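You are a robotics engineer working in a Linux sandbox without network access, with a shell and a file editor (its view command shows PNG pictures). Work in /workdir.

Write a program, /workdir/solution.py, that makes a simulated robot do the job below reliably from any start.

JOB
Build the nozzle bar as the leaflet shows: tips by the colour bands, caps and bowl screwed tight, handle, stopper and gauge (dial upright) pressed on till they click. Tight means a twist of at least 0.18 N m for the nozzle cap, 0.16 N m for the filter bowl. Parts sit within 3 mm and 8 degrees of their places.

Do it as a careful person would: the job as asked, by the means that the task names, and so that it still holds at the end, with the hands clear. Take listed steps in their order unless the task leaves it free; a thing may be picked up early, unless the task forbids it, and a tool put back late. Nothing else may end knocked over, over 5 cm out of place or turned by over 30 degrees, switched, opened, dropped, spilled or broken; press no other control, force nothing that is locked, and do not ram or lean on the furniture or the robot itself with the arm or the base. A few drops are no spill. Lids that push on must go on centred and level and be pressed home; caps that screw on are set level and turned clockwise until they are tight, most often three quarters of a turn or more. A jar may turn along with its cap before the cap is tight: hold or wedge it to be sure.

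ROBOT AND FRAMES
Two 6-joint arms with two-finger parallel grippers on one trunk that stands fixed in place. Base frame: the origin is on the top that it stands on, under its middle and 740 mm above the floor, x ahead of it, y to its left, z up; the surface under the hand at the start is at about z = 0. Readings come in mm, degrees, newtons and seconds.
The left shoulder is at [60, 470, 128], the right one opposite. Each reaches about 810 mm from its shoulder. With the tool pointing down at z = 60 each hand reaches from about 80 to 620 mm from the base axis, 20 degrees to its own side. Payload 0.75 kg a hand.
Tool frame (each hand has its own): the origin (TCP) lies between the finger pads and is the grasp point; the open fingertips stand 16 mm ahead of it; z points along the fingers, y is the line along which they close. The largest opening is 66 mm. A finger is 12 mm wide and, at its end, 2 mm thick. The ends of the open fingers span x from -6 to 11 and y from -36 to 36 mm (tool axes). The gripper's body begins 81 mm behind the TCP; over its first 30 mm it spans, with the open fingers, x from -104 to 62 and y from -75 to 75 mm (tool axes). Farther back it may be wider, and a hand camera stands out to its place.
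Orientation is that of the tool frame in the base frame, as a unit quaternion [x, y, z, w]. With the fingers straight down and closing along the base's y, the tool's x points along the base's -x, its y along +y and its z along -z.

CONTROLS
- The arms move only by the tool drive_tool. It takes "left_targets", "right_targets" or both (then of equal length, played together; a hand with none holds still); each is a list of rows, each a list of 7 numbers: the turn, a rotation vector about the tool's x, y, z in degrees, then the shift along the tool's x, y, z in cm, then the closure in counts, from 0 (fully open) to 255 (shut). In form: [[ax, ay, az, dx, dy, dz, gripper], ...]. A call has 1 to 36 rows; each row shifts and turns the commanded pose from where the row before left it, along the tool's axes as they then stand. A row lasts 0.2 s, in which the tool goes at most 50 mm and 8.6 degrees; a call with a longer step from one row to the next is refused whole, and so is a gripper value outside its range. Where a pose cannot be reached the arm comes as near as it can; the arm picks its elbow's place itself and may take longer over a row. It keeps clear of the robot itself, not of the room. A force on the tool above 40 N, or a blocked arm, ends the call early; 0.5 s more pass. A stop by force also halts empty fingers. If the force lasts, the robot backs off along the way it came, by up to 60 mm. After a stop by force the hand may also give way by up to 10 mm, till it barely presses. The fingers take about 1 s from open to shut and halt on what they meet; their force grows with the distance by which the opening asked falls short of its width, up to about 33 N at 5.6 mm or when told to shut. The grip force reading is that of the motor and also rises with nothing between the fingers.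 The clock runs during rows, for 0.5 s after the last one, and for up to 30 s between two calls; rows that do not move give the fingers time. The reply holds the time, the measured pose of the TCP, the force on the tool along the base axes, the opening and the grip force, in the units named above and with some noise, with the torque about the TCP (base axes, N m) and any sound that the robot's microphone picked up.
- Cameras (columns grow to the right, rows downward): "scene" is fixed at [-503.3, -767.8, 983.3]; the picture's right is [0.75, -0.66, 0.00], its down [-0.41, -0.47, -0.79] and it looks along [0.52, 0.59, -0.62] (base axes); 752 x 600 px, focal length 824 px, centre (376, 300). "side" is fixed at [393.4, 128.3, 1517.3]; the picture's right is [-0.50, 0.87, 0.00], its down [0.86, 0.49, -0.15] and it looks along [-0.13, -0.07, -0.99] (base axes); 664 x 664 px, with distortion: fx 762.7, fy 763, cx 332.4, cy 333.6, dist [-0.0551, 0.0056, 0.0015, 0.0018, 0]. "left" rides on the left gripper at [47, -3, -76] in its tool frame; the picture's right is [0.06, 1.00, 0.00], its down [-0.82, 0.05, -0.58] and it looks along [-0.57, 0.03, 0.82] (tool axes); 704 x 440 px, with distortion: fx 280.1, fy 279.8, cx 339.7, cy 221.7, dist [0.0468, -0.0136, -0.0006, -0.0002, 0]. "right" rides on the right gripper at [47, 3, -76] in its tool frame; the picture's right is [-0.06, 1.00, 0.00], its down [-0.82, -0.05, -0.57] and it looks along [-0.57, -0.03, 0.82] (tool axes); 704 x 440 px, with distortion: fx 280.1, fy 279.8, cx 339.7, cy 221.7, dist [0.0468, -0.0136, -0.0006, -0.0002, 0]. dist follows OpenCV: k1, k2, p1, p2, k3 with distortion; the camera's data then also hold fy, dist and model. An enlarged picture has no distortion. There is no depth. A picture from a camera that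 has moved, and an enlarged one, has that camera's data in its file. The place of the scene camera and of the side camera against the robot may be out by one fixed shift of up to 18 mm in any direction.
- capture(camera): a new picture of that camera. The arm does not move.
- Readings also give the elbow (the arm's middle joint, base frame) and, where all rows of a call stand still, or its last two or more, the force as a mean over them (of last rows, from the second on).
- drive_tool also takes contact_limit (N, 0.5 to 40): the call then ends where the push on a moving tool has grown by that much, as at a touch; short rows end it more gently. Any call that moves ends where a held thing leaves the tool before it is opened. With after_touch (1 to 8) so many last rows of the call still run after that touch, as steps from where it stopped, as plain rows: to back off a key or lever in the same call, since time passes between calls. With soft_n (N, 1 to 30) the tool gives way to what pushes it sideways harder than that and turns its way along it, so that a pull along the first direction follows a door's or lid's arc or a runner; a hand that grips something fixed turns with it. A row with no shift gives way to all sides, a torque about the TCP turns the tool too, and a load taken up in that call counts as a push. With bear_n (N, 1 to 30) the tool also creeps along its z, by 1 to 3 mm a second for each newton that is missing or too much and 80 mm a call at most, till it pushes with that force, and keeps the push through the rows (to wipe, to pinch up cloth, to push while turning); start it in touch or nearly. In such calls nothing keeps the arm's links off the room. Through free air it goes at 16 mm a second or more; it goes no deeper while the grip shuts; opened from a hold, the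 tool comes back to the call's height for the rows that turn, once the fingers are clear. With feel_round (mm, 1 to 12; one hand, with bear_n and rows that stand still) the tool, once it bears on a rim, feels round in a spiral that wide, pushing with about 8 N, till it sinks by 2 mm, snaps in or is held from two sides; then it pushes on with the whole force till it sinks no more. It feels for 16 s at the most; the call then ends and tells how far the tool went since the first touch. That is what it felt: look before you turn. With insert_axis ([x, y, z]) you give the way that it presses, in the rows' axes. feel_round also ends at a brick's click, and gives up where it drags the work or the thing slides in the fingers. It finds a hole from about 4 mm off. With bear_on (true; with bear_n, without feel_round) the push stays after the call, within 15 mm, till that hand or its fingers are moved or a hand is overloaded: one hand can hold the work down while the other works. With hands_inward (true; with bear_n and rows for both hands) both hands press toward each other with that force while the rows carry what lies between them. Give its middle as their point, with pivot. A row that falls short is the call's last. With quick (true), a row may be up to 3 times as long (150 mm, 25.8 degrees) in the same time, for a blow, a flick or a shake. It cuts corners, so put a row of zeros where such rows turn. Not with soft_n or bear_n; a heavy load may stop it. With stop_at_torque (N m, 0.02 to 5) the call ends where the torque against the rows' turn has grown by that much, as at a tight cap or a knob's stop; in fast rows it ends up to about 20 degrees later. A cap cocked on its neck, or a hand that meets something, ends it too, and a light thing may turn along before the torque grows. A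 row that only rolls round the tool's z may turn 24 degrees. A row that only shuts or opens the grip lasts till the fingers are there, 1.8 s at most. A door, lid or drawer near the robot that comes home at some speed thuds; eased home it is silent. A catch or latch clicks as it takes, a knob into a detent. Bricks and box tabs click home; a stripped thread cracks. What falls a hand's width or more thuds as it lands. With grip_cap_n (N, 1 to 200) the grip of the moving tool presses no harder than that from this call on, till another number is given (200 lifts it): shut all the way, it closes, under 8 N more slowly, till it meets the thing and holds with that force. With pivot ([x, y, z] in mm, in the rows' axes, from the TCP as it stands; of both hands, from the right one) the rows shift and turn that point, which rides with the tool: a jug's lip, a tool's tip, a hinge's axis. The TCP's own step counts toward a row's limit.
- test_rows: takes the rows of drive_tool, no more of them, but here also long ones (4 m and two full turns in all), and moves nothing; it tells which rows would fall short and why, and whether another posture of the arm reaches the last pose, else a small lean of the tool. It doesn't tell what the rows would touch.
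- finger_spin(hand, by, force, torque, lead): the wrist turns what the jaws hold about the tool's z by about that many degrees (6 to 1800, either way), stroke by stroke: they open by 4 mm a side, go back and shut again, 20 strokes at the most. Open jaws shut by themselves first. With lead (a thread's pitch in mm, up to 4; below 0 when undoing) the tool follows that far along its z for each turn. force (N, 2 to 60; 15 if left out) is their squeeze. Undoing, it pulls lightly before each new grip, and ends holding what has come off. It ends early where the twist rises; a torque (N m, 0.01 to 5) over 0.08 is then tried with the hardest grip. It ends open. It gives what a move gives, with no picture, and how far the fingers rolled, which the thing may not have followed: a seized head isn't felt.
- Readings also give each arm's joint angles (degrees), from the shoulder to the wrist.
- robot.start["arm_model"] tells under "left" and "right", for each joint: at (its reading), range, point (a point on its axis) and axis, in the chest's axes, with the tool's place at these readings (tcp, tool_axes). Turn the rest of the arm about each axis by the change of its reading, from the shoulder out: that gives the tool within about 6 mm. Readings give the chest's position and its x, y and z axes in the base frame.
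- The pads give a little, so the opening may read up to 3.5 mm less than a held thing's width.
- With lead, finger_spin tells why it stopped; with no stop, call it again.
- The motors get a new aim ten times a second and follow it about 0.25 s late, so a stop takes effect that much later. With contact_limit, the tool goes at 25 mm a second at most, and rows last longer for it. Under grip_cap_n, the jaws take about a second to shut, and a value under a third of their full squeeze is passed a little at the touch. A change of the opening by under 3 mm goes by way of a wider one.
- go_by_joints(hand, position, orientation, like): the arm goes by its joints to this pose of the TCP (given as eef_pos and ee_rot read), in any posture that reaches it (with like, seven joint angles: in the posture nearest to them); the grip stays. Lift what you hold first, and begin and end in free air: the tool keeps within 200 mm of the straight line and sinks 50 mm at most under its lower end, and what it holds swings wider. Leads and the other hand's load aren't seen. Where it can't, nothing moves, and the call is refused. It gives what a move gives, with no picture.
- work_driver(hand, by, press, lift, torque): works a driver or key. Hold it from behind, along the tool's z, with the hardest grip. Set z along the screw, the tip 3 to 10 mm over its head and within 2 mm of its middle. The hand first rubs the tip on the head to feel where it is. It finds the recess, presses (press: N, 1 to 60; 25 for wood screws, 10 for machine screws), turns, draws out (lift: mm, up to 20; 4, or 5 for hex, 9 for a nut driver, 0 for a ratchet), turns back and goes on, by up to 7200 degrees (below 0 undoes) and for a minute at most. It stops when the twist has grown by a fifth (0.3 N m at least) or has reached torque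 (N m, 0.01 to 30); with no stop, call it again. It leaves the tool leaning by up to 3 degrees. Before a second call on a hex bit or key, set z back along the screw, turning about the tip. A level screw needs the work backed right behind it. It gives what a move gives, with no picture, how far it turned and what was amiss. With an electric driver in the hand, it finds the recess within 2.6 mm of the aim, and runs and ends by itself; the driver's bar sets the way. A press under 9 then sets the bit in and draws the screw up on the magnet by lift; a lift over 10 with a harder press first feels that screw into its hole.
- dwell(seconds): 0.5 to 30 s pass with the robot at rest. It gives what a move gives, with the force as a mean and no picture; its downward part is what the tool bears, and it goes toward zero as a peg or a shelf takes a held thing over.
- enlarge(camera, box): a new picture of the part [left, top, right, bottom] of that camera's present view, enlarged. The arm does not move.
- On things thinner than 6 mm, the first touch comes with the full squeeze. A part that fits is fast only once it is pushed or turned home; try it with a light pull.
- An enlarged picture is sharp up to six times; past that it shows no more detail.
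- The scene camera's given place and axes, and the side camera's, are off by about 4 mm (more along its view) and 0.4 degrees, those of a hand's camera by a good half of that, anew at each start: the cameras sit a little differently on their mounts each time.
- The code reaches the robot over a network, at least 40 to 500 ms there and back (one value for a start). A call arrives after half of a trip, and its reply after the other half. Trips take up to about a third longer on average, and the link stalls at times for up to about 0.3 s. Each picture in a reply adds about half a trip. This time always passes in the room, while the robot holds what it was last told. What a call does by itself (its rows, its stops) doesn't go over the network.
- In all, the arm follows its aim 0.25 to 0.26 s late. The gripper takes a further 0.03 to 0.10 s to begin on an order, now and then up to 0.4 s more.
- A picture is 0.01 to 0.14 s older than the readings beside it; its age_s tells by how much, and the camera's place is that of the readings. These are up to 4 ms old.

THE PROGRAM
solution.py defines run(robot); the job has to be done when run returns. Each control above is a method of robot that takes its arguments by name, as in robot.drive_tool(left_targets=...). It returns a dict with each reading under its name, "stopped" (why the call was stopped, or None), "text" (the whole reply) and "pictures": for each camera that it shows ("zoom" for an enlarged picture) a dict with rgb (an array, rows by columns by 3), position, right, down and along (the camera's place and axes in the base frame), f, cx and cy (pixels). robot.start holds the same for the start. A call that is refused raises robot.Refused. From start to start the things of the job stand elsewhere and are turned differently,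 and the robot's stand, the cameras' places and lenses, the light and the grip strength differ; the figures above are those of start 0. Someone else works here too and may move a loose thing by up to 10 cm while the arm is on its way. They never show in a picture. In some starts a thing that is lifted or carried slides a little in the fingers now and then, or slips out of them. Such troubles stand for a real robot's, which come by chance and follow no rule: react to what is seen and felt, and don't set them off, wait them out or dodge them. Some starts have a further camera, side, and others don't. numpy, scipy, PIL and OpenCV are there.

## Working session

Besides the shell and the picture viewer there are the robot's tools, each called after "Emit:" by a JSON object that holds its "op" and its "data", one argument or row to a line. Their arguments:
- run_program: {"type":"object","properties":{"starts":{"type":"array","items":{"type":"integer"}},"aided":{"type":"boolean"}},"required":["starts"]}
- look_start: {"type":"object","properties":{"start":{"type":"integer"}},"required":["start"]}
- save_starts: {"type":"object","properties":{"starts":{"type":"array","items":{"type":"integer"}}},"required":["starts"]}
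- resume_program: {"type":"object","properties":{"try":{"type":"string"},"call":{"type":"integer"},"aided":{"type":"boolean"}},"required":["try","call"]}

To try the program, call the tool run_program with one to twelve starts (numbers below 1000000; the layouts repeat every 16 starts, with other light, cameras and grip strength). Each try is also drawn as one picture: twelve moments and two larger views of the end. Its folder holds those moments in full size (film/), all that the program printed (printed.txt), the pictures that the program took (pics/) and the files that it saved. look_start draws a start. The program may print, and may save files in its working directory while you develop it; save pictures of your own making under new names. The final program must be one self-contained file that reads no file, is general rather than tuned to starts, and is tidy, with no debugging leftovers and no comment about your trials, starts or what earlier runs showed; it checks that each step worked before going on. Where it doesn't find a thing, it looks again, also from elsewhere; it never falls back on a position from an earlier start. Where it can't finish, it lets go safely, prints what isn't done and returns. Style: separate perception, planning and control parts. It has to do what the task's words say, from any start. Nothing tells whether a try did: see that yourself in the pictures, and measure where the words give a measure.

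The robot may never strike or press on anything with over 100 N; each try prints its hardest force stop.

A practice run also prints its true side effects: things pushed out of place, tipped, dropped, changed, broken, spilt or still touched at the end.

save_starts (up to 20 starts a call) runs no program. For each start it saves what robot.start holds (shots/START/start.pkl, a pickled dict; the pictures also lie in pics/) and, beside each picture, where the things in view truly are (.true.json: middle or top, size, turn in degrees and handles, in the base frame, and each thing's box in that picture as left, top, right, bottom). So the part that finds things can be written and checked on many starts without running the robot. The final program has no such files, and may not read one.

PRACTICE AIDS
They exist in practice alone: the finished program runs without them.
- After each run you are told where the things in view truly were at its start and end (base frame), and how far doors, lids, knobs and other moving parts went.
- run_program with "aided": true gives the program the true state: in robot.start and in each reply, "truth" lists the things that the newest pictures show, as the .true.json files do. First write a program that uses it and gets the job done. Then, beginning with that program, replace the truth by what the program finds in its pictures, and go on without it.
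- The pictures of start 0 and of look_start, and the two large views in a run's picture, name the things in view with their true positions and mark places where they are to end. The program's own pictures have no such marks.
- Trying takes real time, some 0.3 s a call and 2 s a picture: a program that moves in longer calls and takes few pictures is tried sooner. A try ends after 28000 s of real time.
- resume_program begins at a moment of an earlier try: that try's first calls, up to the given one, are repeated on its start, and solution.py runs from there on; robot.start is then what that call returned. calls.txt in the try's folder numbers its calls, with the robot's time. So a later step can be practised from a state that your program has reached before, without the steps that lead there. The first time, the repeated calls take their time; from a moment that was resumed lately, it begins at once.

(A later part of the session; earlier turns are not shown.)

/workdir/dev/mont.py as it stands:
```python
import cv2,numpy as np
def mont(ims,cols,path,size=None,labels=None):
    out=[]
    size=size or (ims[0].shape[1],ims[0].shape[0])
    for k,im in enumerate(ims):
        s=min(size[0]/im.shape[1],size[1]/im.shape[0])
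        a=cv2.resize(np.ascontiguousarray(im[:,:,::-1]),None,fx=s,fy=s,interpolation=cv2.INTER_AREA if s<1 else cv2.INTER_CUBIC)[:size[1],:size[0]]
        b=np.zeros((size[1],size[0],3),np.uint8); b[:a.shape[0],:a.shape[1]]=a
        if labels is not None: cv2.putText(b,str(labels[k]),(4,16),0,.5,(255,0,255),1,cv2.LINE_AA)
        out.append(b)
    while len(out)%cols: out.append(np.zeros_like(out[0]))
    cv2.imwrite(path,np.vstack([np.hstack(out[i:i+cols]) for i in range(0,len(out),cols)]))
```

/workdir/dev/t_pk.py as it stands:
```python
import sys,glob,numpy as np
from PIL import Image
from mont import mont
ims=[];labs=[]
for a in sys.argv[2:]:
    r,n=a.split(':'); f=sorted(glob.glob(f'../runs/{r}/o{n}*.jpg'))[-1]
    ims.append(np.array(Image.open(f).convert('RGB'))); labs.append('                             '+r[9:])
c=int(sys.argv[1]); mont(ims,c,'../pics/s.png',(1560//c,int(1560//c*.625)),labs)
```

Emit:
{"op": "run_program", "data": {
  "starts": [129,131,134,136,139,140,130,142,147,150,155,156]
}}

```text
start 129: the program ran to its end; ended at 3849 s after 1756 calls; force stops 0; side effects: none; picture: runs/036_start129/film.png
truly, at the start (base frame, mm): strainer middle [129.0, 112.0, 16.0], turned 7.0 degrees; strainer middle [209.0, 145.0, 16.0], turned 136.0 degrees; strainer middle [369.0, 68.0, 16.0], turned 86.0 degrees; strainer middle [135.0, -316.0, 16.0], turned -153.0 degrees; blue nozzle tip middle [220.0, 249.0, 13.0], turned -84.0 degrees; blue nozzle tip middle [256.0, -114.0, 13.0], turned 144.0 degrees; yellow nozzle tip middle [341.0, 220.0, 13.0], turned -10.0 degrees; yellow nozzle tip middle [346.0, -39.0, 13.0], turned 173.0 degrees; filter screen middle [432.0, 523.0, 29.0], turned 138.0 degrees; nozzle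 cap middle [452.0, 350.0, 12.0], turned -76.0 degrees; nozzle cap middle [447.0, 444.0, 12.0], turned -46.0 degrees; nozzle cap middle [207.0, -201.0, 12.0], turned 132.0 degrees; nozzle cap middle [190.0, -316.0, 12.0], turned -12.0 degrees; filter bowl middle [601.0, 341.0, 30.0], turned -142.0 degrees; valve handle middle [342.0, -284.0, 8.0], turned -170.0 degrees; pressure gauge middle [203.0, 70.0, 20.0], turned 105.0 degrees
truly, at the end (base frame, mm): strainer middle [420.0, 10.0, 70.0], turned 34.0 degrees; strainer middle [420.0, 150.0, 70.0], turned -170.0 degrees; strainer middle [420.0, 80.0, 70.0], turned 90.0 degrees; strainer middle [420.0, -60.0, 70.0], turned 177.0 degrees; blue nozzle tip middle [420.0, 150.0, 92.0], turned -42.0 degrees; blue nozzle tip middle [420.0, -60.0, 92.0], turned 145.0 degrees; yellow nozzle tip middle [420.0, 80.0, 92.0], turned -20.0 degrees; yellow nozzle tip middle [420.0, 10.0, 92.0], turned 167.0 degrees; filter screen middle [420.0, 289.0, 85.0], turned 133.0 degrees; nozzle cap middle [420.0, 80.0, 80.0], turned -125.0 degrees; nozzle cap middle [420.0, 150.0, 80.0], turned -69.0 degrees; nozzle cap middle [420.0, 10.0, 80.0], turned 65.0 degrees; nozzle cap middle [420.0, -60.0, 80.0], turned -122.0 degrees; filter bowl middle [420.0, 290.0, 88.0], turned -156.0 degrees; valve handle middle [420.0, 215.0, 72.0], turned -91.0 degrees; pressure gauge middle [203.0, 70.0, 20.0], turned 105.0 degrees
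15:05:10 real 3710 cpu 372 {'drive_tool': '1191 2671s sim 3848', 'enlarge': '161 201s sim 0', 'capture': '402 414s sim 0', 'test_rows': '2 9s sim 0'} stopper: the stopper isn't where it was | pressure gauge: the pressure gauge isn't where it was | pressure gauge: no pressure gauge is to be found | pressure gauge: no pressure gauge is to be found | pressure gauge: no pressure gauge is to be found | pressure gauge: no pressure gauge is to be found | Not done: pressure gauge

start 131: the program ran to its end; ended at 1485 s after 978 calls; force stops 0; side effects: none; picture: runs/036_start131/film.png
truly, at the start (base frame, mm): strainer middle [307.0, 353.0, 16.0], turned 177.0 degrees; strainer middle [382.0, 153.0, 16.0], turned 116.0 degrees; strainer middle [583.0, -207.0, 16.0], turned -3.0 degrees; strainer middle [464.0, -53.0, 16.0], turned 4.0 degrees; blue nozzle tip middle [235.0, 193.0, 13.0], turned -173.0 degrees; blue nozzle tip middle [239.0, -68.0, 13.0], turned 138.0 degrees; yellow nozzle tip middle [333.0, 161.0, 13.0], turned 21.0 degrees; yellow nozzle tip middle [365.0, -27.0, 13.0], turned -55.0 degrees; filter screen middle [492.0, 213.0, 29.0], turned 2.0 degrees; nozzle cap middle [114.0, 349.0, 12.0], turned -75.0 degrees; nozzle cap middle [346.0, 494.0, 12.0], turned 66.0 degrees; nozzle cap middle [306.0, -271.0, 12.0], turned -6.0 degrees; nozzle cap middle [301.0, -331.0, 12.0], turned 6.0 degrees; filter bowl middle [540.0, 459.0, 30.0], turned -105.0 degrees; valve handle middle [537.0, -298.0, 8.0], turned -68.0 degrees; pressure gauge middle [380.0, 27.0, 20.0], turned -1.0 degrees
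truly, at the end (base frame, mm): strainer middle [420.0, 149.0, 70.0], turned -152.0 degrees; strainer middle [420.0, 80.0, 70.0], turned 114.0 degrees; strainer middle [420.0, -60.0, 70.0], turned -8.0 degrees; strainer middle [420.0, 10.0, 70.0], turned 18.0 degrees; blue nozzle tip middle [420.0, 150.0, 92.0], turned -114.0 degrees; blue nozzle tip middle [420.0, -60.0, 92.0], turned 77.0 degrees; yellow nozzle tip middle [420.0, 80.0, 92.0], turned 20.0 degrees; yellow nozzle tip middle [420.0, 10.0, 92.0], turned -59.0 degrees; filter screen middle [420.0, 289.0, 85.0], turned 36.0 degrees; nozzle cap middle [420.0, 80.0, 80.0], turned 170.0 degrees; nozzle cap middle [420.0, 150.0, 80.0], turned 50.0 degrees; nozzle cap middle [420.0, 10.0, 80.0], turned -37.0 degrees; nozzle cap middle [420.0, -60.0, 80.0], turned -90.0 degrees; filter bowl middle [420.0, 290.0, 88.0], turned -148.0 degrees; valve handle middle [420.0, 215.0, 72.0], turned 89.0 degrees; pressure gauge middle [420.0, -130.0, 74.0], turned -90.0 degrees
15:06:03 real 1757 cpu 105 {'drive_tool': '745 1299s sim 1485', 'enlarge': '173 221s sim 0', 'capture': '56 88s sim 0', 'test_rows': '4 3s sim 0'} nozzle cap 2: the fingers haven't got the nozzle cap as they should | The nozzle bar is built.

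start 134: the program ran to its end; ended at 2214 s after 1318 calls; force stops 0; side effects: none; picture: runs/036_start134/film.png
truly, at the start (base frame, mm): strainer middle [324.0, 277.0, 16.0], turned 109.0 degrees; strainer middle [560.0, 167.0, 16.0], turned 87.0 degrees; strainer middle [357.0, -162.0, 16.0], turned 179.0 degrees; strainer middle [232.0, -243.0, 16.0], turned 95.0 degrees; blue nozzle tip middle [196.0, 182.0, 13.0], turned 125.0 degrees; blue nozzle tip middle [222.0, -158.0, 13.0], turned 49.0 degrees; yellow nozzle tip middle [295.0, 105.0, 25.0], turned -90.0 degrees; yellow nozzle tip middle [238.0, -95.0, 13.0], turned -11.0 degrees; filter screen middle [422.0, 385.0, 29.0], turned 97.0 degrees; nozzle cap middle [498.0, 157.0, 12.0], turned 166.0 degrees; nozzle cap middle [494.0, 271.0, 12.0], turned 69.0 degrees; nozzle cap middle [264.0, -331.0, 12.0], turned -101.0 degrees; nozzle cap middle [173.0, -337.0, 12.0], turned 140.0 degrees; filter bowl middle [497.0, 352.0, 30.0], turned -100.0 degrees; valve handle middle [347.0, -408.0, 8.0], turned -116.0 degrees; pressure gauge middle [210.0, 60.0, 20.0], turned 10.0 degrees
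truly, at the end (base frame, mm): strainer middle [420.0, 100.0, 70.0], turned 96.0 degrees; strainer middle [420.0, -110.0, 70.0], turned -120.0 degrees; strainer middle [420.0, -40.0, 70.0], turned 137.0 degrees; strainer middle [420.0, 30.0, 70.0], turned 89.0 degrees; blue nozzle tip middle [420.0, 100.0, 92.0], turned 174.0 degrees; blue nozzle tip middle [421.0, -110.0, 92.0], turned 31.0 degrees; yellow nozzle tip middle [420.0, 29.0, 92.0], turned -72.0 degrees; yellow nozzle tip middle [420.0, -41.0, 92.0], turned -73.0 degrees; filter screen middle [419.0, 240.0, 85.0], turned 95.0 degrees; nozzle cap middle [420.0, 30.0, 80.0], turned 18.0 degrees; nozzle cap middle [420.0, 100.0, 80.0], turned 46.0 degrees; nozzle cap middle [420.0, -110.0, 80.0], turned -89.0 degrees; nozzle cap middle [420.0, -40.0, 80.0], turned 66.0 degrees; filter bowl middle [420.0, 240.0, 88.0], turned -113.0 degrees; valve handle middle [420.0, 165.0, 72.0], turned -90.0 degrees; pressure gauge middle [420.0, -180.0, 74.0], turned -90.0 degrees
15:06:43 real 2504 cpu 299 {'drive_tool': '970 1725s sim 2214', 'enlarge': '236 291s sim 0', 'capture': '110 144s sim 0', 'test_rows': '2 1s sim 0'} strainer 2: the strainer isn't where it was | stopper: the stopper doesn't go in | pressure gauge: the pressure gauge can't be gripped where it lay | pressure gauge: the pressure gauge can't be gripped where it lay | pressure gauge: the pressure gauge can't be gripped where it lay | pressure gauge: the pressure gauge can't be gripped where it lay | pressure gauge: the pressure gauge can't be gripped where it lay | pressure gauge: the pressure gauge can't be gripped where it lay | pressure gauge: the pressure gauge can't be gripped where it lay | pressure gauge: the pressure gauge can't be gripped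 where it lay | The nozzle bar is built.

start 136: the program ran to its end; ended at 1468 s after 921 calls; force stops 0; side effects: none; picture: runs/036_start136/film.png
truly, at the start (base frame, mm): strainer middle [120.0, 56.0, 16.0], turned -167.0 degrees; strainer middle [409.0, -101.0, 16.0], turned -76.0 degrees; strainer middle [214.0, 5.0, 16.0], turned -14.0 degrees; strainer middle [206.0, -388.0, 16.0], turned 107.0 degrees; blue nozzle tip middle [172.0, 201.0, 13.0], turned -22.0 degrees; blue nozzle tip middle [169.0, -145.0, 13.0], turned 101.0 degrees; yellow nozzle tip middle [293.0, 158.0, 13.0], turned -11.0 degrees; yellow nozzle tip middle [311.0, -91.0, 13.0], turned -59.0 degrees; filter screen middle [448.0, 292.0, 29.0], turned -90.0 degrees; nozzle cap middle [336.0, 294.0, 12.0], turned 9.0 degrees; nozzle cap middle [231.0, 395.0, 12.0], turned -179.0 degrees; nozzle cap middle [477.0, -344.0, 12.0], turned 6.0 degrees; nozzle cap middle [326.0, -282.0, 12.0], turned 116.0 degrees; filter bowl middle [615.0, 320.0, 30.0], turned -54.0 degrees; valve handle middle [389.0, -403.0, 8.0], turned -106.0 degrees; pressure gauge middle [443.0, 59.0, 20.0], turned 45.0 degrees
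truly, at the end (base frame, mm): strainer middle [369.0, 100.0, 70.0], turned -90.0 degrees; strainer middle [369.0, -41.0, 70.0], turned -62.0 degrees; strainer middle [370.0, 30.0, 70.0], turned 23.0 degrees; strainer middle [370.0, -109.0, 70.0], turned 77.0 degrees; blue nozzle tip middle [369.0, 100.0, 92.0], turned 50.0 degrees; blue nozzle tip middle [369.0, -109.0, 92.0], turned 76.0 degrees; yellow nozzle tip middle [370.0, 29.0, 92.0], turned 1.0 degrees; yellow nozzle tip middle [369.0, -40.0, 92.0], turned -96.0 degrees; filter screen middle [370.0, 240.0, 85.0], turned -86.0 degrees; nozzle cap middle [370.0, 100.0, 80.0], turned 1.0 degrees; nozzle cap middle [370.0, 30.0, 80.0], turned 73.0 degrees; nozzle cap middle [370.0, -40.0, 80.0], turned -19.0 degrees; nozzle cap middle [370.0, -110.0, 80.0], turned 67.0 degrees; filter bowl middle [370.0, 240.0, 88.0], turned -76.0 degrees; valve handle middle [370.0, 165.0, 72.0], turned -91.0 degrees; pressure gauge middle [370.0, -180.0, 74.0], turned -91.0 degrees
15:06:49 real 1702 cpu 104 {'drive_tool': '691 1233s sim 1468', 'enlarge': '172 237s sim 0', 'capture': '54 85s sim 0', 'test_rows': '4 2s sim 0'} The nozzle bar is built.

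start 139: the program ran to its end; ended at 1634 s after 935 calls; force stops 0; side effects: none; picture: runs/036_start139/film.png
truly, at the start (base frame, mm): strainer middle [165.0, 277.0, 16.0], turned -146.0 degrees; strainer middle [462.0, -157.0, 16.0], turned -76.0 degrees; strainer middle [155.0, -246.0, 16.0], turned -144.0 degrees; strainer middle [110.0, -113.0, 16.0], turned 20.0 degrees; blue nozzle tip middle [348.0, 132.0, 13.0], turned -72.0 degrees; blue nozzle tip middle [236.0, -186.0, 13.0], turned -67.0 degrees; yellow nozzle tip middle [248.0, 87.0, 8.0], turned -143.0 degrees; yellow nozzle tip middle [347.0, -120.0, 13.0], turned -137.0 degrees; filter screen middle [454.0, -49.0, 29.0], turned -5.0 degrees; nozzle cap middle [280.0, 258.0, 12.0], turned 147.0 degrees; nozzle cap middle [188.0, 341.0, 12.0], turned -142.0 degrees; nozzle cap middle [426.0, -358.0, 12.0], turned -178.0 degrees; nozzle cap middle [396.0, -477.0, 12.0], turned 13.0 degrees; filter bowl middle [404.0, 341.0, 30.0], turned -95.0 degrees; valve handle middle [617.0, -357.0, 8.0], turned 75.0 degrees; pressure gauge middle [229.0, -29.0, 20.0], turned 178.0 degrees
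truly, at the end (base frame, mm): strainer middle [420.0, 49.0, 70.0], turned 68.0 degrees; strainer middle [420.0, -160.0, 70.0], turned -74.0 degrees; strainer middle [420.0, -90.0, 70.0], turned 156.0 degrees; strainer middle [420.0, -20.0, 70.0], turned -17.0 degrees; blue nozzle tip middle [420.0, 50.0, 92.0], turned -50.0 degrees; blue nozzle tip middle [420.0, -160.0, 92.0], turned -86.0 degrees; yellow nozzle tip middle [420.0, -19.0, 92.0], turned -7.0 degrees; yellow nozzle tip middle [420.0, -90.0, 92.0], turned -171.0 degrees; filter screen middle [420.0, 189.0, 85.0], turned 81.0 degrees; nozzle cap middle [420.0, 50.0, 80.0], turned 116.0 degrees; nozzle cap middle [420.0, -20.0, 80.0], turned 54.0 degrees; nozzle cap middle [420.0, -160.0, 80.0], turned -129.0 degrees; nozzle cap middle [420.0, -90.0, 80.0], turned 90.0 degrees; filter bowl middle [420.0, 190.0, 88.0], turned -113.0 degrees; valve handle middle [420.0, 115.0, 72.0], turned 81.0 degrees; pressure gauge middle [420.0, -230.0, 74.0], turned -90.0 degrees
15:05:56 real 1848 cpu 121 {'drive_tool': '701 1350s sim 1634', 'enlarge': '174 251s sim 0', 'capture': '57 92s sim 0', 'test_rows': '3 2s sim 0'} filter screen: the filter screen has moved | The nozzle bar is built.

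start 140: the program ran to its end; ended at 1717 s after 977 calls; force stops 0; side effects: none; picture: runs/036_start140/film.png
truly, at the start (base frame, mm): strainer middle [364.0, 60.0, 16.0], turned 21.0 degrees; strainer middle [374.0, -38.0, 16.0], turned -48.0 degrees; strainer middle [451.0, 170.0, 16.0], turned -117.0 degrees; strainer middle [353.0, 134.0, 16.0], turned 176.0 degrees; blue nozzle tip middle [249.0, 204.0, 13.0], turned 138.0 degrees; blue nozzle tip middle [202.0, -137.0, 13.0], turned -86.0 degrees; yellow nozzle tip middle [295.0, 155.0, 25.0], turned -90.0 degrees; yellow nozzle tip middle [212.0, -55.0, 13.0], turned 89.0 degrees; filter screen middle [359.0, 282.0, 29.0], turned 125.0 degrees; nozzle cap middle [177.0, 217.0, 12.0], turned -169.0 degrees; nozzle cap middle [254.0, 365.0, 12.0], turned -95.0 degrees; nozzle cap middle [246.0, -265.0, 12.0], turned 62.0 degrees; nozzle cap middle [82.0, -214.0, 12.0], turned 35.0 degrees; filter bowl middle [469.0, 318.0, 30.0], turned 65.0 degrees; valve handle middle [460.0, -295.0, 8.0], turned 21.0 degrees; pressure gauge middle [215.0, 34.0, 20.0], turned -28.0 degrees
truly, at the end (base frame, mm): strainer middle [419.0, 10.0, 70.0], turned 31.0 degrees; strainer middle [419.0, -60.0, 70.0], turned -57.0 degrees; strainer middle [420.0, 150.0, 70.0], turned -120.0 degrees; strainer middle [420.0, 80.0, 70.0], turned 177.0 degrees; blue nozzle tip middle [420.0, 150.0, 92.0], turned 151.0 degrees; blue nozzle tip middle [420.0, -60.0, 92.0], turned -150.0 degrees; yellow nozzle tip middle [420.0, 80.0, 92.0], turned -85.0 degrees; yellow nozzle tip middle [420.0, 10.0, 92.0], turned 114.0 degrees; filter screen middle [420.0, 290.0, 85.0], turned 161.0 degrees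; nozzle cap middle [420.0, 80.0, 80.0], turned 105.0 degrees; nozzle cap middle [420.0, 150.0, 80.0], turned -78.0 degrees; nozzle cap middle [420.0, -60.0, 80.0], turned -28.0 degrees; nozzle cap middle [420.0, 10.0, 80.0], turned -28.0 degrees; filter bowl middle [420.0, 290.0, 88.0], turned 59.0 degrees; valve handle middle [420.0, 215.0, 72.0], turned 89.0 degrees; pressure gauge middle [420.0, -130.0, 74.0], turned -90.0 degrees
15:05:57 real 1884 cpu 139 {'drive_tool': '722 1343s sim 1717', 'enlarge': '170 229s sim 0', 'capture': '85 131s sim 0'} The nozzle bar is built.

start 130: the program ran to its end; ended at 1304 s after 857 calls; force stops 0; side effects: none; picture: runs/036_start130/film.png
truly, at the start (base frame, mm): strainer middle [127.0, 296.0, 16.0], turned -30.0 degrees; strainer middle [513.0, 374.0, 16.0], turned 2.0 degrees; strainer middle [214.0, 88.0, 16.0], turned 142.0 degrees; strainer middle [357.0, -131.0, 16.0], turned -150.0 degrees; blue nozzle tip middle [357.0, 135.0, 13.0], turned 48.0 degrees; blue nozzle tip middle [208.0, -208.0, 13.0], turned -91.0 degrees; yellow nozzle tip middle [251.0, 44.0, 13.0], turned -132.0 degrees; yellow nozzle tip middle [217.0, -142.0, 13.0], turned -96.0 degrees; filter screen middle [350.0, -1.0, 29.0], turned -43.0 degrees; nozzle cap middle [189.0, 255.0, 12.0], turned -101.0 degrees; nozzle cap middle [328.0, 399.0, 12.0], turned 133.0 degrees; nozzle cap middle [217.0, -258.0, 12.0], turned 2.0 degrees; nozzle cap middle [140.0, -325.0, 12.0], turned -43.0 degrees; filter bowl middle [374.0, 294.0, 30.0], turned 72.0 degrees; valve handle middle [504.0, -331.0, 8.0], turned -148.0 degrees; pressure gauge middle [295.0, -45.0, 26.0], turned -90.0 degrees
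truly, at the end (base frame, mm): strainer middle [419.0, -20.0, 70.0], turned -17.0 degrees; strainer middle [420.0, 50.0, 70.0], turned -1.0 degrees; strainer middle [419.0, -90.0, 70.0], turned 68.0 degrees; strainer middle [420.0, -161.0, 70.0], turned -163.0 degrees; blue nozzle tip middle [420.0, 49.0, 92.0], turned 78.0 degrees; blue nozzle tip middle [420.0, -160.0, 92.0], turned -113.0 degrees; yellow nozzle tip middle [419.0, -20.0, 92.0], turned -121.0 degrees; yellow nozzle tip middle [420.0, -90.0, 92.0], turned -130.0 degrees; filter screen middle [420.0, 189.0, 85.0], turned -8.0 degrees; nozzle cap middle [420.0, -160.0, 80.0], turned -162.0 degrees; nozzle cap middle [420.0, 50.0, 80.0], turned 56.0 degrees; nozzle cap middle [420.0, -20.0, 80.0], turned -44.0 degrees; nozzle cap middle [420.0, -90.0, 80.0], turned -174.0 degrees; filter bowl middle [420.0, 190.0, 88.0], turned 64.0 degrees; valve handle middle [420.0, 115.0, 72.0], turned -91.0 degrees; pressure gauge middle [420.0, -230.0, 74.0], turned -90.0 degrees
15:05:07 real 1582 cpu 121 {'drive_tool': '649 1161s sim 1304', 'enlarge': '154 192s sim 0', 'capture': '52 73s sim 0', 'test_rows': '2 2s sim 0'} nozzle cap 2: the nozzle cap isn't where it was | nozzle cap 2: the nozzle cap isn't where it was | nozzle cap 2: the nozzle cap isn't where it was | The nozzle bar is built.

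start 142: the program ran to its end; ended at 3274 s after 1606 calls; force stops 0; side effects: none; picture: runs/036_start142/film.png
truly, at the start (base frame, mm): strainer middle [236.0, 384.0, 16.0], turned 110.0 degrees; strainer middle [322.0, 266.0, 16.0], turned -68.0 degrees; strainer middle [135.0, -372.0, 16.0], turned -59.0 degrees; strainer middle [338.0, -137.0, 16.0], turned -45.0 degrees; blue nozzle tip middle [50.0, 149.0, 13.0], turned 178.0 degrees; blue nozzle tip middle [68.0, -156.0, 13.0], turned 88.0 degrees; yellow nozzle tip middle [107.0, 116.0, 13.0], turned 51.0 degrees; yellow nozzle tip middle [70.0, -94.0, 13.0], turned -128.0 degrees; filter screen middle [6.0, 192.0, 29.0], turned 139.0 degrees; nozzle cap middle [158.0, 289.0, 12.0], turned 53.0 degrees; nozzle cap middle [92.0, 333.0, 12.0], turned -76.0 degrees; nozzle cap middle [-14.0, -263.0, 12.0], turned 168.0 degrees; nozzle cap middle [138.0, -309.0, 12.0], turned -27.0 degrees; filter bowl middle [374.0, 398.0, 30.0], turned 87.0 degrees; valve handle middle [209.0, -309.0, 8.0], turned 126.0 degrees; pressure gauge middle [218.0, -73.0, 15.0], turned 77.0 degrees
truly, at the end (base frame, mm): strainer middle [270.0, -110.0, 70.0], turned -19.0 degrees; strainer middle [270.0, 99.0, 70.0], turned -117.0 degrees; strainer middle [269.0, -40.0, 70.0], turned -107.0 degrees; strainer middle [270.0, 30.0, 70.0], turned -61.0 degrees; blue nozzle tip middle [270.0, 99.0, 92.0], turned -152.0 degrees; blue nozzle tip middle [270.0, -109.0, 92.0], turned 58.0 degrees; yellow nozzle tip middle [269.0, 31.0, 92.0], turned 54.0 degrees; yellow nozzle tip middle [270.0, -39.0, 92.0], turned 144.0 degrees; filter screen middle [270.0, 240.0, 85.0], turned -123.0 degrees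; nozzle cap middle [270.0, 100.0, 80.0], turned -108.0 degrees; nozzle cap middle [270.0, 30.0, 80.0], turned -17.0 degrees; nozzle cap middle [270.0, -40.0, 80.0], turned 63.0 degrees; nozzle cap middle [270.0, -110.0, 80.0], turned -105.0 degrees; filter bowl middle [270.0, 240.0, 88.0], turned 51.0 degrees; valve handle middle [209.0, -309.0, 8.0], turned 126.0 degrees; pressure gauge middle [270.0, -180.0, 74.0], turned -90.0 degrees
15:06:50 real 3220 cpu 394 {'drive_tool': '1090 2167s sim 3274', 'enlarge': '163 217s sim 0', 'capture': '346 379s sim 0', 'test_rows': '7 5s sim 0'} strainer 1: stopped in row 7 (left hand): the held thing left the tool; the commanded pose is now the measured one | strainer 2: the strainer isn't where it was | strainer 2: the strainer can't be gripped where it lay | valve handle: no valve handle is to be found | valve handle: no valve handle is to be found | valve handle: no valve handle is to be found | valve handle: no valve handle is to be found | Not done: valve handle

start 147: the program ran to its end; ended at 1461 s after 996 calls; force stops 0; side effects: none; picture: runs/036_start147/film.png
truly, at the start (base frame, mm): strainer middle [307.0, 353.0, 16.0], turned 177.0 degrees; strainer middle [382.0, 153.0, 16.0], turned 116.0 degrees; strainer middle [583.0, -207.0, 16.0], turned -3.0 degrees; strainer middle [464.0, -53.0, 16.0], turned 4.0 degrees; blue nozzle tip middle [235.0, 193.0, 13.0], turned -173.0 degrees; blue nozzle tip middle [239.0, -68.0, 13.0], turned 138.0 degrees; yellow nozzle tip middle [333.0, 161.0, 13.0], turned 21.0 degrees; yellow nozzle tip middle [365.0, -27.0, 13.0], turned -55.0 degrees; filter screen middle [492.0, 213.0, 29.0], turned 2.0 degrees; nozzle cap middle [114.0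, 349.0, 12.0], turned -75.0 degrees; nozzle cap middle [346.0, 494.0, 12.0], turned 66.0 degrees; nozzle cap middle [306.0, -271.0, 12.0], turned -6.0 degrees; nozzle cap middle [301.0, -331.0, 12.0], turned 6.0 degrees; filter bowl middle [540.0, 459.0, 30.0], turned -105.0 degrees; valve handle middle [537.0, -298.0, 8.0], turned -68.0 degrees; pressure gauge middle [380.0, 27.0, 20.0], turned -1.0 degrees
truly, at the end (base frame, mm): strainer middle [420.0, 150.0, 70.0], turned -155.0 degrees; strainer middle [420.0, 79.0, 70.0], turned 109.0 degrees; strainer middle [420.0, -60.0, 70.0], turned -27.0 degrees; strainer middle [420.0, 10.0, 70.0], turned 43.0 degrees; blue nozzle tip middle [420.0, 150.0, 92.0], turned -131.0 degrees; blue nozzle tip middle [421.0, -60.0, 92.0], turned 69.0 degrees; yellow nozzle tip middle [420.0, 80.0, 92.0], turned 22.0 degrees; yellow nozzle tip middle [420.0, 10.0, 92.0], turned -83.0 degrees; filter screen middle [421.0, 289.0, 85.0], turned 34.0 degrees; nozzle cap middle [420.0, 80.0, 80.0], turned -177.0 degrees; nozzle cap middle [420.0, 150.0, 80.0], turned 34.0 degrees; nozzle cap middle [420.0, 10.0, 80.0], turned -23.0 degrees; nozzle cap middle [420.0, -60.0, 80.0], turned -95.0 degrees; filter bowl middle [420.0, 290.0, 88.0], turned -131.0 degrees; valve handle middle [420.0, 215.0, 72.0], turned 89.0 degrees; pressure gauge middle [420.0, -130.0, 74.0], turned -90.0 degrees
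15:06:52 real 1741 cpu 106 {'drive_tool': '771 1306s sim 1461', 'enlarge': '172 214s sim 0', 'capture': '51 75s sim 0', 'test_rows': '2 1s sim 0'} The nozzle bar is built.

start 150: the program ran to its end; ended at 1736 s after 1044 calls; force stops 0; side effects: none; picture: runs/036_start150/film.png
truly, at the start (base frame, mm): strainer middle [324.0, 277.0, 16.0], turned 109.0 degrees; strainer middle [560.0, 167.0, 16.0], turned 87.0 degrees; strainer middle [357.0, -162.0, 16.0], turned 179.0 degrees; strainer middle [232.0, -243.0, 16.0], turned 95.0 degrees; blue nozzle tip middle [196.0, 182.0, 13.0], turned 125.0 degrees; blue nozzle tip middle [222.0, -158.0, 13.0], turned 49.0 degrees; yellow nozzle tip middle [295.0, 105.0, 25.0], turned -90.0 degrees; yellow nozzle tip middle [238.0, -95.0, 13.0], turned -11.0 degrees; filter screen middle [422.0, 385.0, 29.0], turned 97.0 degrees; nozzle cap middle [498.0, 157.0, 12.0], turned 166.0 degrees; nozzle cap middle [494.0, 271.0, 12.0], turned 69.0 degrees; nozzle cap middle [264.0, -331.0, 12.0], turned -101.0 degrees; nozzle cap middle [173.0, -337.0, 12.0], turned 140.0 degrees; filter bowl middle [497.0, 352.0, 30.0], turned -100.0 degrees; valve handle middle [347.0, -408.0, 8.0], turned -116.0 degrees; pressure gauge middle [210.0, 60.0, 20.0], turned 10.0 degrees
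truly, at the end (base frame, mm): strainer middle [421.0, 99.0, 70.0], turned 124.0 degrees; strainer middle [421.0, 30.0, 70.0], turned 89.0 degrees; strainer middle [419.0, -111.0, 70.0], turned 175.0 degrees; strainer middle [421.0, -39.0, 70.0], turned 59.0 degrees; blue nozzle tip middle [420.0, 99.0, 92.0], turned 175.0 degrees; blue nozzle tip middle [419.0, -110.0, 92.0], turned 21.0 degrees; yellow nozzle tip middle [420.0, 30.0, 92.0], turned -83.0 degrees; yellow nozzle tip middle [420.0, -40.0, 92.0], turned -72.0 degrees; filter screen middle [420.0, 241.0, 85.0], turned 93.0 degrees; nozzle cap middle [420.0, 30.0, 80.0], turned -178.0 degrees; nozzle cap middle [420.0, 100.0, 80.0], turned 43.0 degrees; nozzle cap middle [420.0, -110.0, 80.0], turned 121.0 degrees; nozzle cap middle [420.0, -40.0, 80.0], turned 98.0 degrees; filter bowl middle [420.0, 240.0, 88.0], turned -117.0 degrees; valve handle middle [420.0, 165.0, 72.0], turned -90.0 degrees; pressure gauge middle [420.0, -180.0, 74.0], turned -91.0 degrees
15:06:04 real 2023 cpu 118 {'drive_tool': '790 1509s sim 1736', 'enlarge': '189 256s sim 0', 'capture': '64 100s sim 0', 'test_rows': '1 1s sim 0'} stopper: the stopper doesn't go in | The nozzle bar is built.

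start 155: the program ran to its end; ended at 1579 s after 1005 calls; force stops 0; side effects: none; picture: runs/036_start155/film.png
truly, at the start (base frame, mm): strainer middle [165.0, 277.0, 16.0], turned -146.0 degrees; strainer middle [462.0, -157.0, 16.0], turned -76.0 degrees; strainer middle [155.0, -246.0, 16.0], turned -144.0 degrees; strainer middle [110.0, -113.0, 16.0], turned 20.0 degrees; blue nozzle tip middle [348.0, 132.0, 13.0], turned -72.0 degrees; blue nozzle tip middle [236.0, -186.0, 13.0], turned -67.0 degrees; yellow nozzle tip middle [248.0, 87.0, 8.0], turned -143.0 degrees; yellow nozzle tip middle [347.0, -120.0, 13.0], turned -137.0 degrees; filter screen middle [454.0, -49.0, 29.0], turned -5.0 degrees; nozzle cap middle [280.0, 258.0, 12.0], turned 147.0 degrees; nozzle cap middle [188.0, 341.0, 12.0], turned -142.0 degrees; nozzle cap middle [426.0, -358.0, 12.0], turned -178.0 degrees; nozzle cap middle [396.0, -477.0, 12.0], turned 13.0 degrees; filter bowl middle [404.0, 341.0, 30.0], turned -95.0 degrees; valve handle middle [617.0, -357.0, 8.0], turned 75.0 degrees; pressure gauge middle [229.0, -29.0, 20.0], turned 178.0 degrees
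truly, at the end (base frame, mm): strainer middle [420.0, 50.0, 70.0], turned 61.0 degrees; strainer middle [420.0, -161.0, 70.0], turned -75.0 degrees; strainer middle [421.0, -90.0, 70.0], turned 147.0 degrees; strainer middle [421.0, -21.0, 70.0], turned -22.0 degrees; blue nozzle tip middle [420.0, 49.0, 92.0], turned -45.0 degrees; blue nozzle tip middle [420.0, -161.0, 92.0], turned -87.0 degrees; yellow nozzle tip middle [421.0, -20.0, 92.0], turned 4.0 degrees; yellow nozzle tip middle [421.0, -90.0, 92.0], turned -174.0 degrees; filter screen middle [420.0, 189.0, 85.0], turned 70.0 degrees; nozzle cap middle [420.0, 50.0, 80.0], turned 156.0 degrees; nozzle cap middle [420.0, -20.0, 80.0], turned 144.0 degrees; nozzle cap middle [420.0, -160.0, 80.0], turned -136.0 degrees; nozzle cap middle [420.0, -90.0, 80.0], turned 132.0 degrees; filter bowl middle [420.0, 190.0, 88.0], turned -113.0 degrees; valve handle middle [420.0, 115.0, 72.0], turned 90.0 degrees; pressure gauge middle [420.0, -230.0, 74.0], turned -90.0 degrees
15:05:09 real 1927 cpu 113 {'drive_tool': '780 1469s sim 1579', 'enlarge': '172 228s sim 0', 'capture': '52 82s sim 0', 'test_rows': '1 1s sim 0'} The nozzle bar is built.

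start 156: the program ran to its end; ended at 1827 s after 1058 calls; force stops 0; side effects: none; picture: runs/036_start156/film.png
truly, at the start (base frame, mm): strainer middle [364.0, 60.0, 16.0], turned 21.0 degrees; strainer middle [374.0, -38.0, 16.0], turned -48.0 degrees; strainer middle [451.0, 170.0, 16.0], turned -117.0 degrees; strainer middle [353.0, 133.0, 16.0], turned 176.0 degrees; blue nozzle tip middle [249.0, 204.0, 13.0], turned 138.0 degrees; blue nozzle tip middle [202.0, -137.0, 13.0], turned -86.0 degrees; yellow nozzle tip middle [295.0, 155.0, 25.0], turned -90.0 degrees; yellow nozzle tip middle [212.0, -55.0, 13.0], turned 89.0 degrees; filter screen middle [359.0, 282.0, 29.0], turned 125.0 degrees; nozzle cap middle [177.0, 217.0, 12.0], turned -169.0 degrees; nozzle cap middle [254.0, 364.0, 12.0], turned -95.0 degrees; nozzle cap middle [246.0, -265.0, 12.0], turned 62.0 degrees; nozzle cap middle [82.0, -214.0, 12.0], turned 35.0 degrees; filter bowl middle [469.0, 318.0, 30.0], turned 65.0 degrees; valve handle middle [460.0, -295.0, 8.0], turned 21.0 degrees; pressure gauge middle [215.0, 34.0, 20.0], turned -28.0 degrees
truly, at the end (base frame, mm): strainer middle [420.0, 10.0, 70.0], turned 6.0 degrees; strainer middle [419.0, -59.0, 70.0], turned -58.0 degrees; strainer middle [419.0, 150.0, 70.0], turned -113.0 degrees; strainer middle [420.0, 79.0, 70.0], turned 178.0 degrees; blue nozzle tip middle [419.0, 150.0, 92.0], turned -7.0 degrees; blue nozzle tip middle [420.0, -60.0, 92.0], turned -153.0 degrees; yellow nozzle tip middle [420.0, 80.0, 92.0], turned -104.0 degrees; yellow nozzle tip middle [420.0, 10.0, 92.0], turned 114.0 degrees; filter screen middle [420.0, 289.0, 85.0], turned 161.0 degrees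; nozzle cap middle [420.0, 80.0, 80.0], turned 140.0 degrees; nozzle cap middle [420.0, 150.0, 80.0], turned -80.0 degrees; nozzle cap middle [420.0, -60.0, 80.0], turned -53.0 degrees; nozzle cap middle [420.0, 10.0, 80.0], turned 3.0 degrees; filter bowl middle [420.0, 290.0, 88.0], turned 45.0 degrees; valve handle middle [420.0, 215.0, 72.0], turned 89.0 degrees; pressure gauge middle [420.0, -130.0, 74.0], turned -89.0 degrees
15:05:10 real 2162 cpu 205 {'drive_tool': '797 1554s sim 1827', 'enlarge': '188 241s sim 0', 'capture': '73 112s sim 0'} blue tip 1: the blue tip has slipped from the fingers | blue tip 1: the blue tip can't be gripped where it lay | blue tip 1: stopped in row 2 (left hand): the held thing left the tool; the commanded pose is now the measured one | blue tip 1: the blue tip has moved | blue tip 1: the blue tip has moved | The nozzle bar is built.
```

```bash
cd /workdir/dev; grep -n "gauge@\|ADVANCE pressure\|ADVANCE stopper\|examine.*None" ../runs/036_start129/log.txt | cut -c1-330 | head -40; echo; grep -n "handle@\|ADVANCE valve" ../runs/036_start142/log.txt | cut -c1-400 | head -30
```

```text
52:[25 50]  stock 034 0.7s 3 new ['pressure gauge@[194.4  86.7   0.8] t0.1 y-0.0', 'strainer@[359.8  83.6  -0.1] t0.2 y-0.0', 'red tip@[285.8 130.7  12.2] t0.0 y-0.0'] lost []
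862:[432 683]   stock 305 0.4s 10 new ['pressure gauge@[805.9 450.5  38.6] t180.0 y180.0'] lost []
1611:[911 1388] ==== ADVANCE stopper try 1
1620:[916 1398]   examine 517 None moved None 
1630:[922 1412] ==== ADVANCE stopper try 2
1636:[925 1438]   stock 521 0.3s 4 new ['nozzle cap@[211.   88.5   3. ] t0.1 y0.0'] lost ['pressure gauge@[194.5  85.9   0.6] t0.1 y-0.0']
1662:[942 1484] ==== ADVANCE stopper try 3
1723:[973 1534] ==== ADVANCE stopper try 4
1747:[989 1554] ==== ADVANCE pressure gauge try 1
1748:[989 1554] pick pressure gauge@[805.9 450.5  38.6] t180.0 y180.0 pressure gauge
1749:[989 1554]  approach pressure gauge@[805.9 450.5  38.6] t180.0 y180.0 function
1756:[994 1593]   examine 557 None moved None 
1763:[998 1600] ==== ADVANCE pressure gauge try 2
2152:[1188 2158] ==== ADVANCE pressure gauge try 12
2541:[1377 2716] ==== ADVANCE pressure gauge try 22
2931:[1566 3282] ==== ADVANCE pressure gauge try 32

55:[25 54]  stock 036 0.9s 14 new ['nozzle cap@[ -40.1 -269.5    0.2] t0.0 y-0.0', 'nozzle cap@[ 113.4 -315.2    0.7] t0.0 y-0.0', 'blue tip@[  42.  -161.6   -0.5] t0.1 y-0.0', 'valve handle@[ 183.9 -315.8   -0.4] t0.1 y35.3'] lost []
1244:[713 1329]   stock 405 0.8s 7 new ['red tip@[ 199.  -335.8    3.5] t49.8 y112.3'] lost ['valve handle@[ 185.7 -314.2   -0.9] t0.1 y36.0']
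1552:[905 1661] ==== ADVANCE valve handle try 1
1889:[1066 2034] ==== ADVANCE valve handle try 11
2224:[1225 2407] ==== ADVANCE valve handle try 21
2678:[1444 2887] ==== ADVANCE valve handle try 31
```

```bash
cd /workdir/dev; sed -n 1611,1662p ../runs/036_start129/log.txt | grep -v "calibrate" | cut -c1-220; python3 t_pk.py 3 036_start129:0925 036_start129:0926 036_start129:0916 036_start142:0713 036_start142:0025_036 036_start142:0909
```

```text
[911 1388] ==== ADVANCE stopper try 1
[911 1388] pick stopper@[163.3   8.9  -1. ] t0.2 y-0.0 stopper
[911 1388]  approach stopper@[163.3   8.9  -1. ] t0.2 y-0.0 function
[911 1388]   choose_grasp G(right lean0 w19 o34 c0.0) 
[911 1388]   move left [290. 440. 260.] t180.0 y180.0
[912 1393]   move right [163.8  10.9  80.2] t180.0 y-104.6 None
[913 1397]    BEHIND ['move', 'travel'] [-3.5  1.2  7.5] F [0.4 0.7 1.3] 
[915 1398]   stock 516 0.3s 3 new [] lost ['stopper@[163.3   8.9  -1. ] t0.2 y-0.0']
[916 1398]   examine 517 None moved None 
stopper: the stopper isn't where it was
[916 1398] recover stopper
[918 1402]  look_at (163.32, 8.94, 19.50) 150
[918 1402]   move right [ 290. -440.  260.] t180.0 y180.0
[919 1407]   move left [154.6  24.1 169.5] t180.0 y120.0 None
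[920 1411]    BEHIND ['move', 'travel'] [-4.8 -0.4  6.2] F [-0.4  2.3 -0.7] 
[922 1412]   stock 519 0.6s 4 new ['stopper@[110.9   0.1   9.5] t92.8 y18.2'] lost []
[922 1412] ==== ADVANCE stopper try 2
[922 1412] pick stopper@[110.9   0.1   9.5] t92.8 y18.2 stopper
[922 1412]  approach stopper@[110.9   0.1   9.5] t92.8 y18.2 function
[922 1412]   choose_grasp G(left lean90 w28 o43 c12.3) (21.3s)
[922 1412]   move left [ 99.5 -23.5  65.9] t161.8 y104.7 None
[925 1438]   stock 521 0.3s 4 new ['nozzle cap@[211.   88.5   3. ] t0.1 y0.0'] lost ['pressure gauge@[194.5  85.9   0.6] t0.1 y-0.0']
[926 1438]   examine 522 stopper@[110.8  -0.7   6.7] t88.3 y-174.0 moved [-0.  -0.  -0.1] 
[926 1438]   choose_grasp G(left lean90 w28 o43 c11.7) (12.7s)
[927 1438] SAID test_rows: every row is in reach
[927 1438]   => approach (stopper@[110.8  -0.7   6.7] t88.3 y-174.0, G(left lean90 w28 o43 c11.7))
[927 1438]  close_in stopper@[110.8  -0.7   6.7] t88.3 y-174.0 G(left lean90 w28 o43 c11.7)
[929 1454]   fit 523_pinpoint score 0.42 n 158 chg [ 0.1  0.7  0.6  0.1 -1.5 -0.2]
[930 1456]   settle miss [-0.2  0.5 -0.9] F [0.1 4.6 0.7] 
[932 1459]    settle miss [-0.3 -0.3 -0.2] F [0.7 0.7 4.2] 
[932 1459]   reach_down True miss [-0.3 -0.3 -0.2] F [0.7 0.7 4.2] 
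[933 1460]   grip F [0.9 1.  4.1] z 17.8 open 26.1 LATCHED   
[933 1460]   => close_in stopper@[110.4  -1.6   6.6] t86.7 y-175.8
[935 1462]   fit 524_see_load score 0.61 n 136 chg [-0.7  0.5  0.2  1.8  0.1  0. ]
[935 1462]   fit 525_see_load score 0.61 n 143 chg [-1.1  0.5  0.2  1.9  0.4  3.2]
[935 1462]  see_load hold [ 1.  13.8 10.1] t89.6 y179.4 
[935 1462] choose_placing P(False [182.1 -53.    9.5] t90.0 y-60.0 c22.0) (10.6s)
[935 1462] set_down [182.1 -53.    9.5] t90.0 y-60.0
[935 1462]  move left [170.7 -60.6  85.8] t177.1 y121.8 stopper@[ 1.  13.8 10.1] t89.6 y179.4
[938 1475]   fit 526_see_load score 0.67 n 131 chg [-0.4 -0.   0.1  0.1  0.6  0. ]
[938 1475]   fit 527_see_load score 0.69 n 179 chg [-1.1 -0.3  0.2 -0.6  2.7  3.1]
[938 1475]  see_load hold [ 1.  13.7  9.8] t89.1 y175.9 
[938 1475]  stock 528 0.1s 3 new [] lost []
[939 1478]  settle miss [ 1.6 -0.1 -0.2] F [ 0.1 -0.2  1. ] 
[940 1480]  release
[942 1484]   => release stopper@[182.3 -53.2   8.7] t90.0 y-60.0
[942 1484]  => set_down True
[942 1484] ==== ADVANCE stopper try 3Traceback (most recent call last):
  File "/workdir/dev/t_pk.py", line 6, in <module>
    r,n=a.split(':'); f=sorted(glob.glob(f'../runs/{r}/o{n}*.jpg'))[-1]
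                        ~~~~~~~~~~~~~~~~~~~~~~~~~~~~~~~~~~~~~~~~~~~^^^^
IndexError: list index out of range
```

View /workdir/pics/s.png

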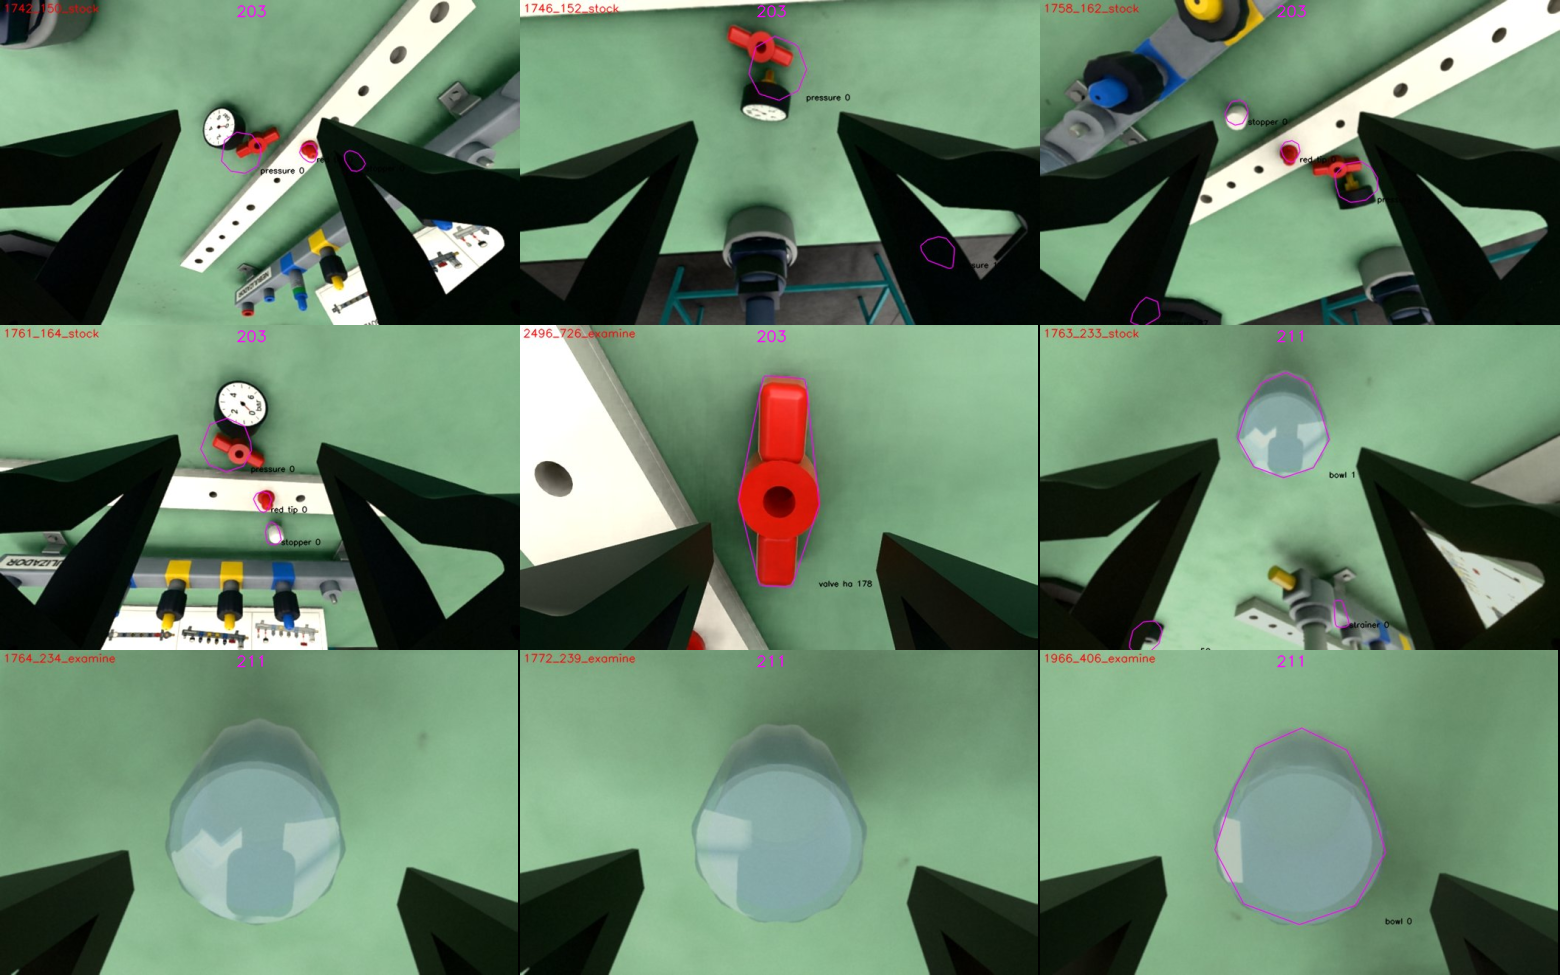

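```bash
cd /workdir/dev; grep -n "stock" ../runs/036_start142/log.txt | awk -F'[][ ]' '$2>905 && $2<960' | cut -c1-160 | head -12; python3 t_pk.py 3 036_start129:0925 036_start129:0922 036_start129:0998 036_start142:0713 036_start142:0025_036 036_start142:090[6-9]
```

```text
1556:[908 1667]  stock 491 0.4s 4 new [] lost []
1560:[910 1671]  stock 493 0.4s 4 new [] lost []
1564:[912 1674]  stock 495 0.0s 4 new [] lost []
1569:[914 1679]  stock 497 0.5s 4 new [] lost []
1574:[916 1683]  stock 499 1.0s 4 new [] lost []
1579:[920 1694]  stock 501 0.0s 4 new [] lost []
1584:[922 1697]  stock 503 0.4s 4 new [] lost []
1589:[924 1700]  stock 505 0.2s 4 new [] lost []
1593:[927 1711]  stock 507 0.0s 4 new [] lost []
1597:[929 1714]  stock 509 0.3s 4 new [] lost []
1601:[931 1717]  stock 511 0.3s 4 new [] lost []
1606:[934 1731]  stock 513 0.4s 4 new [] lost []
```

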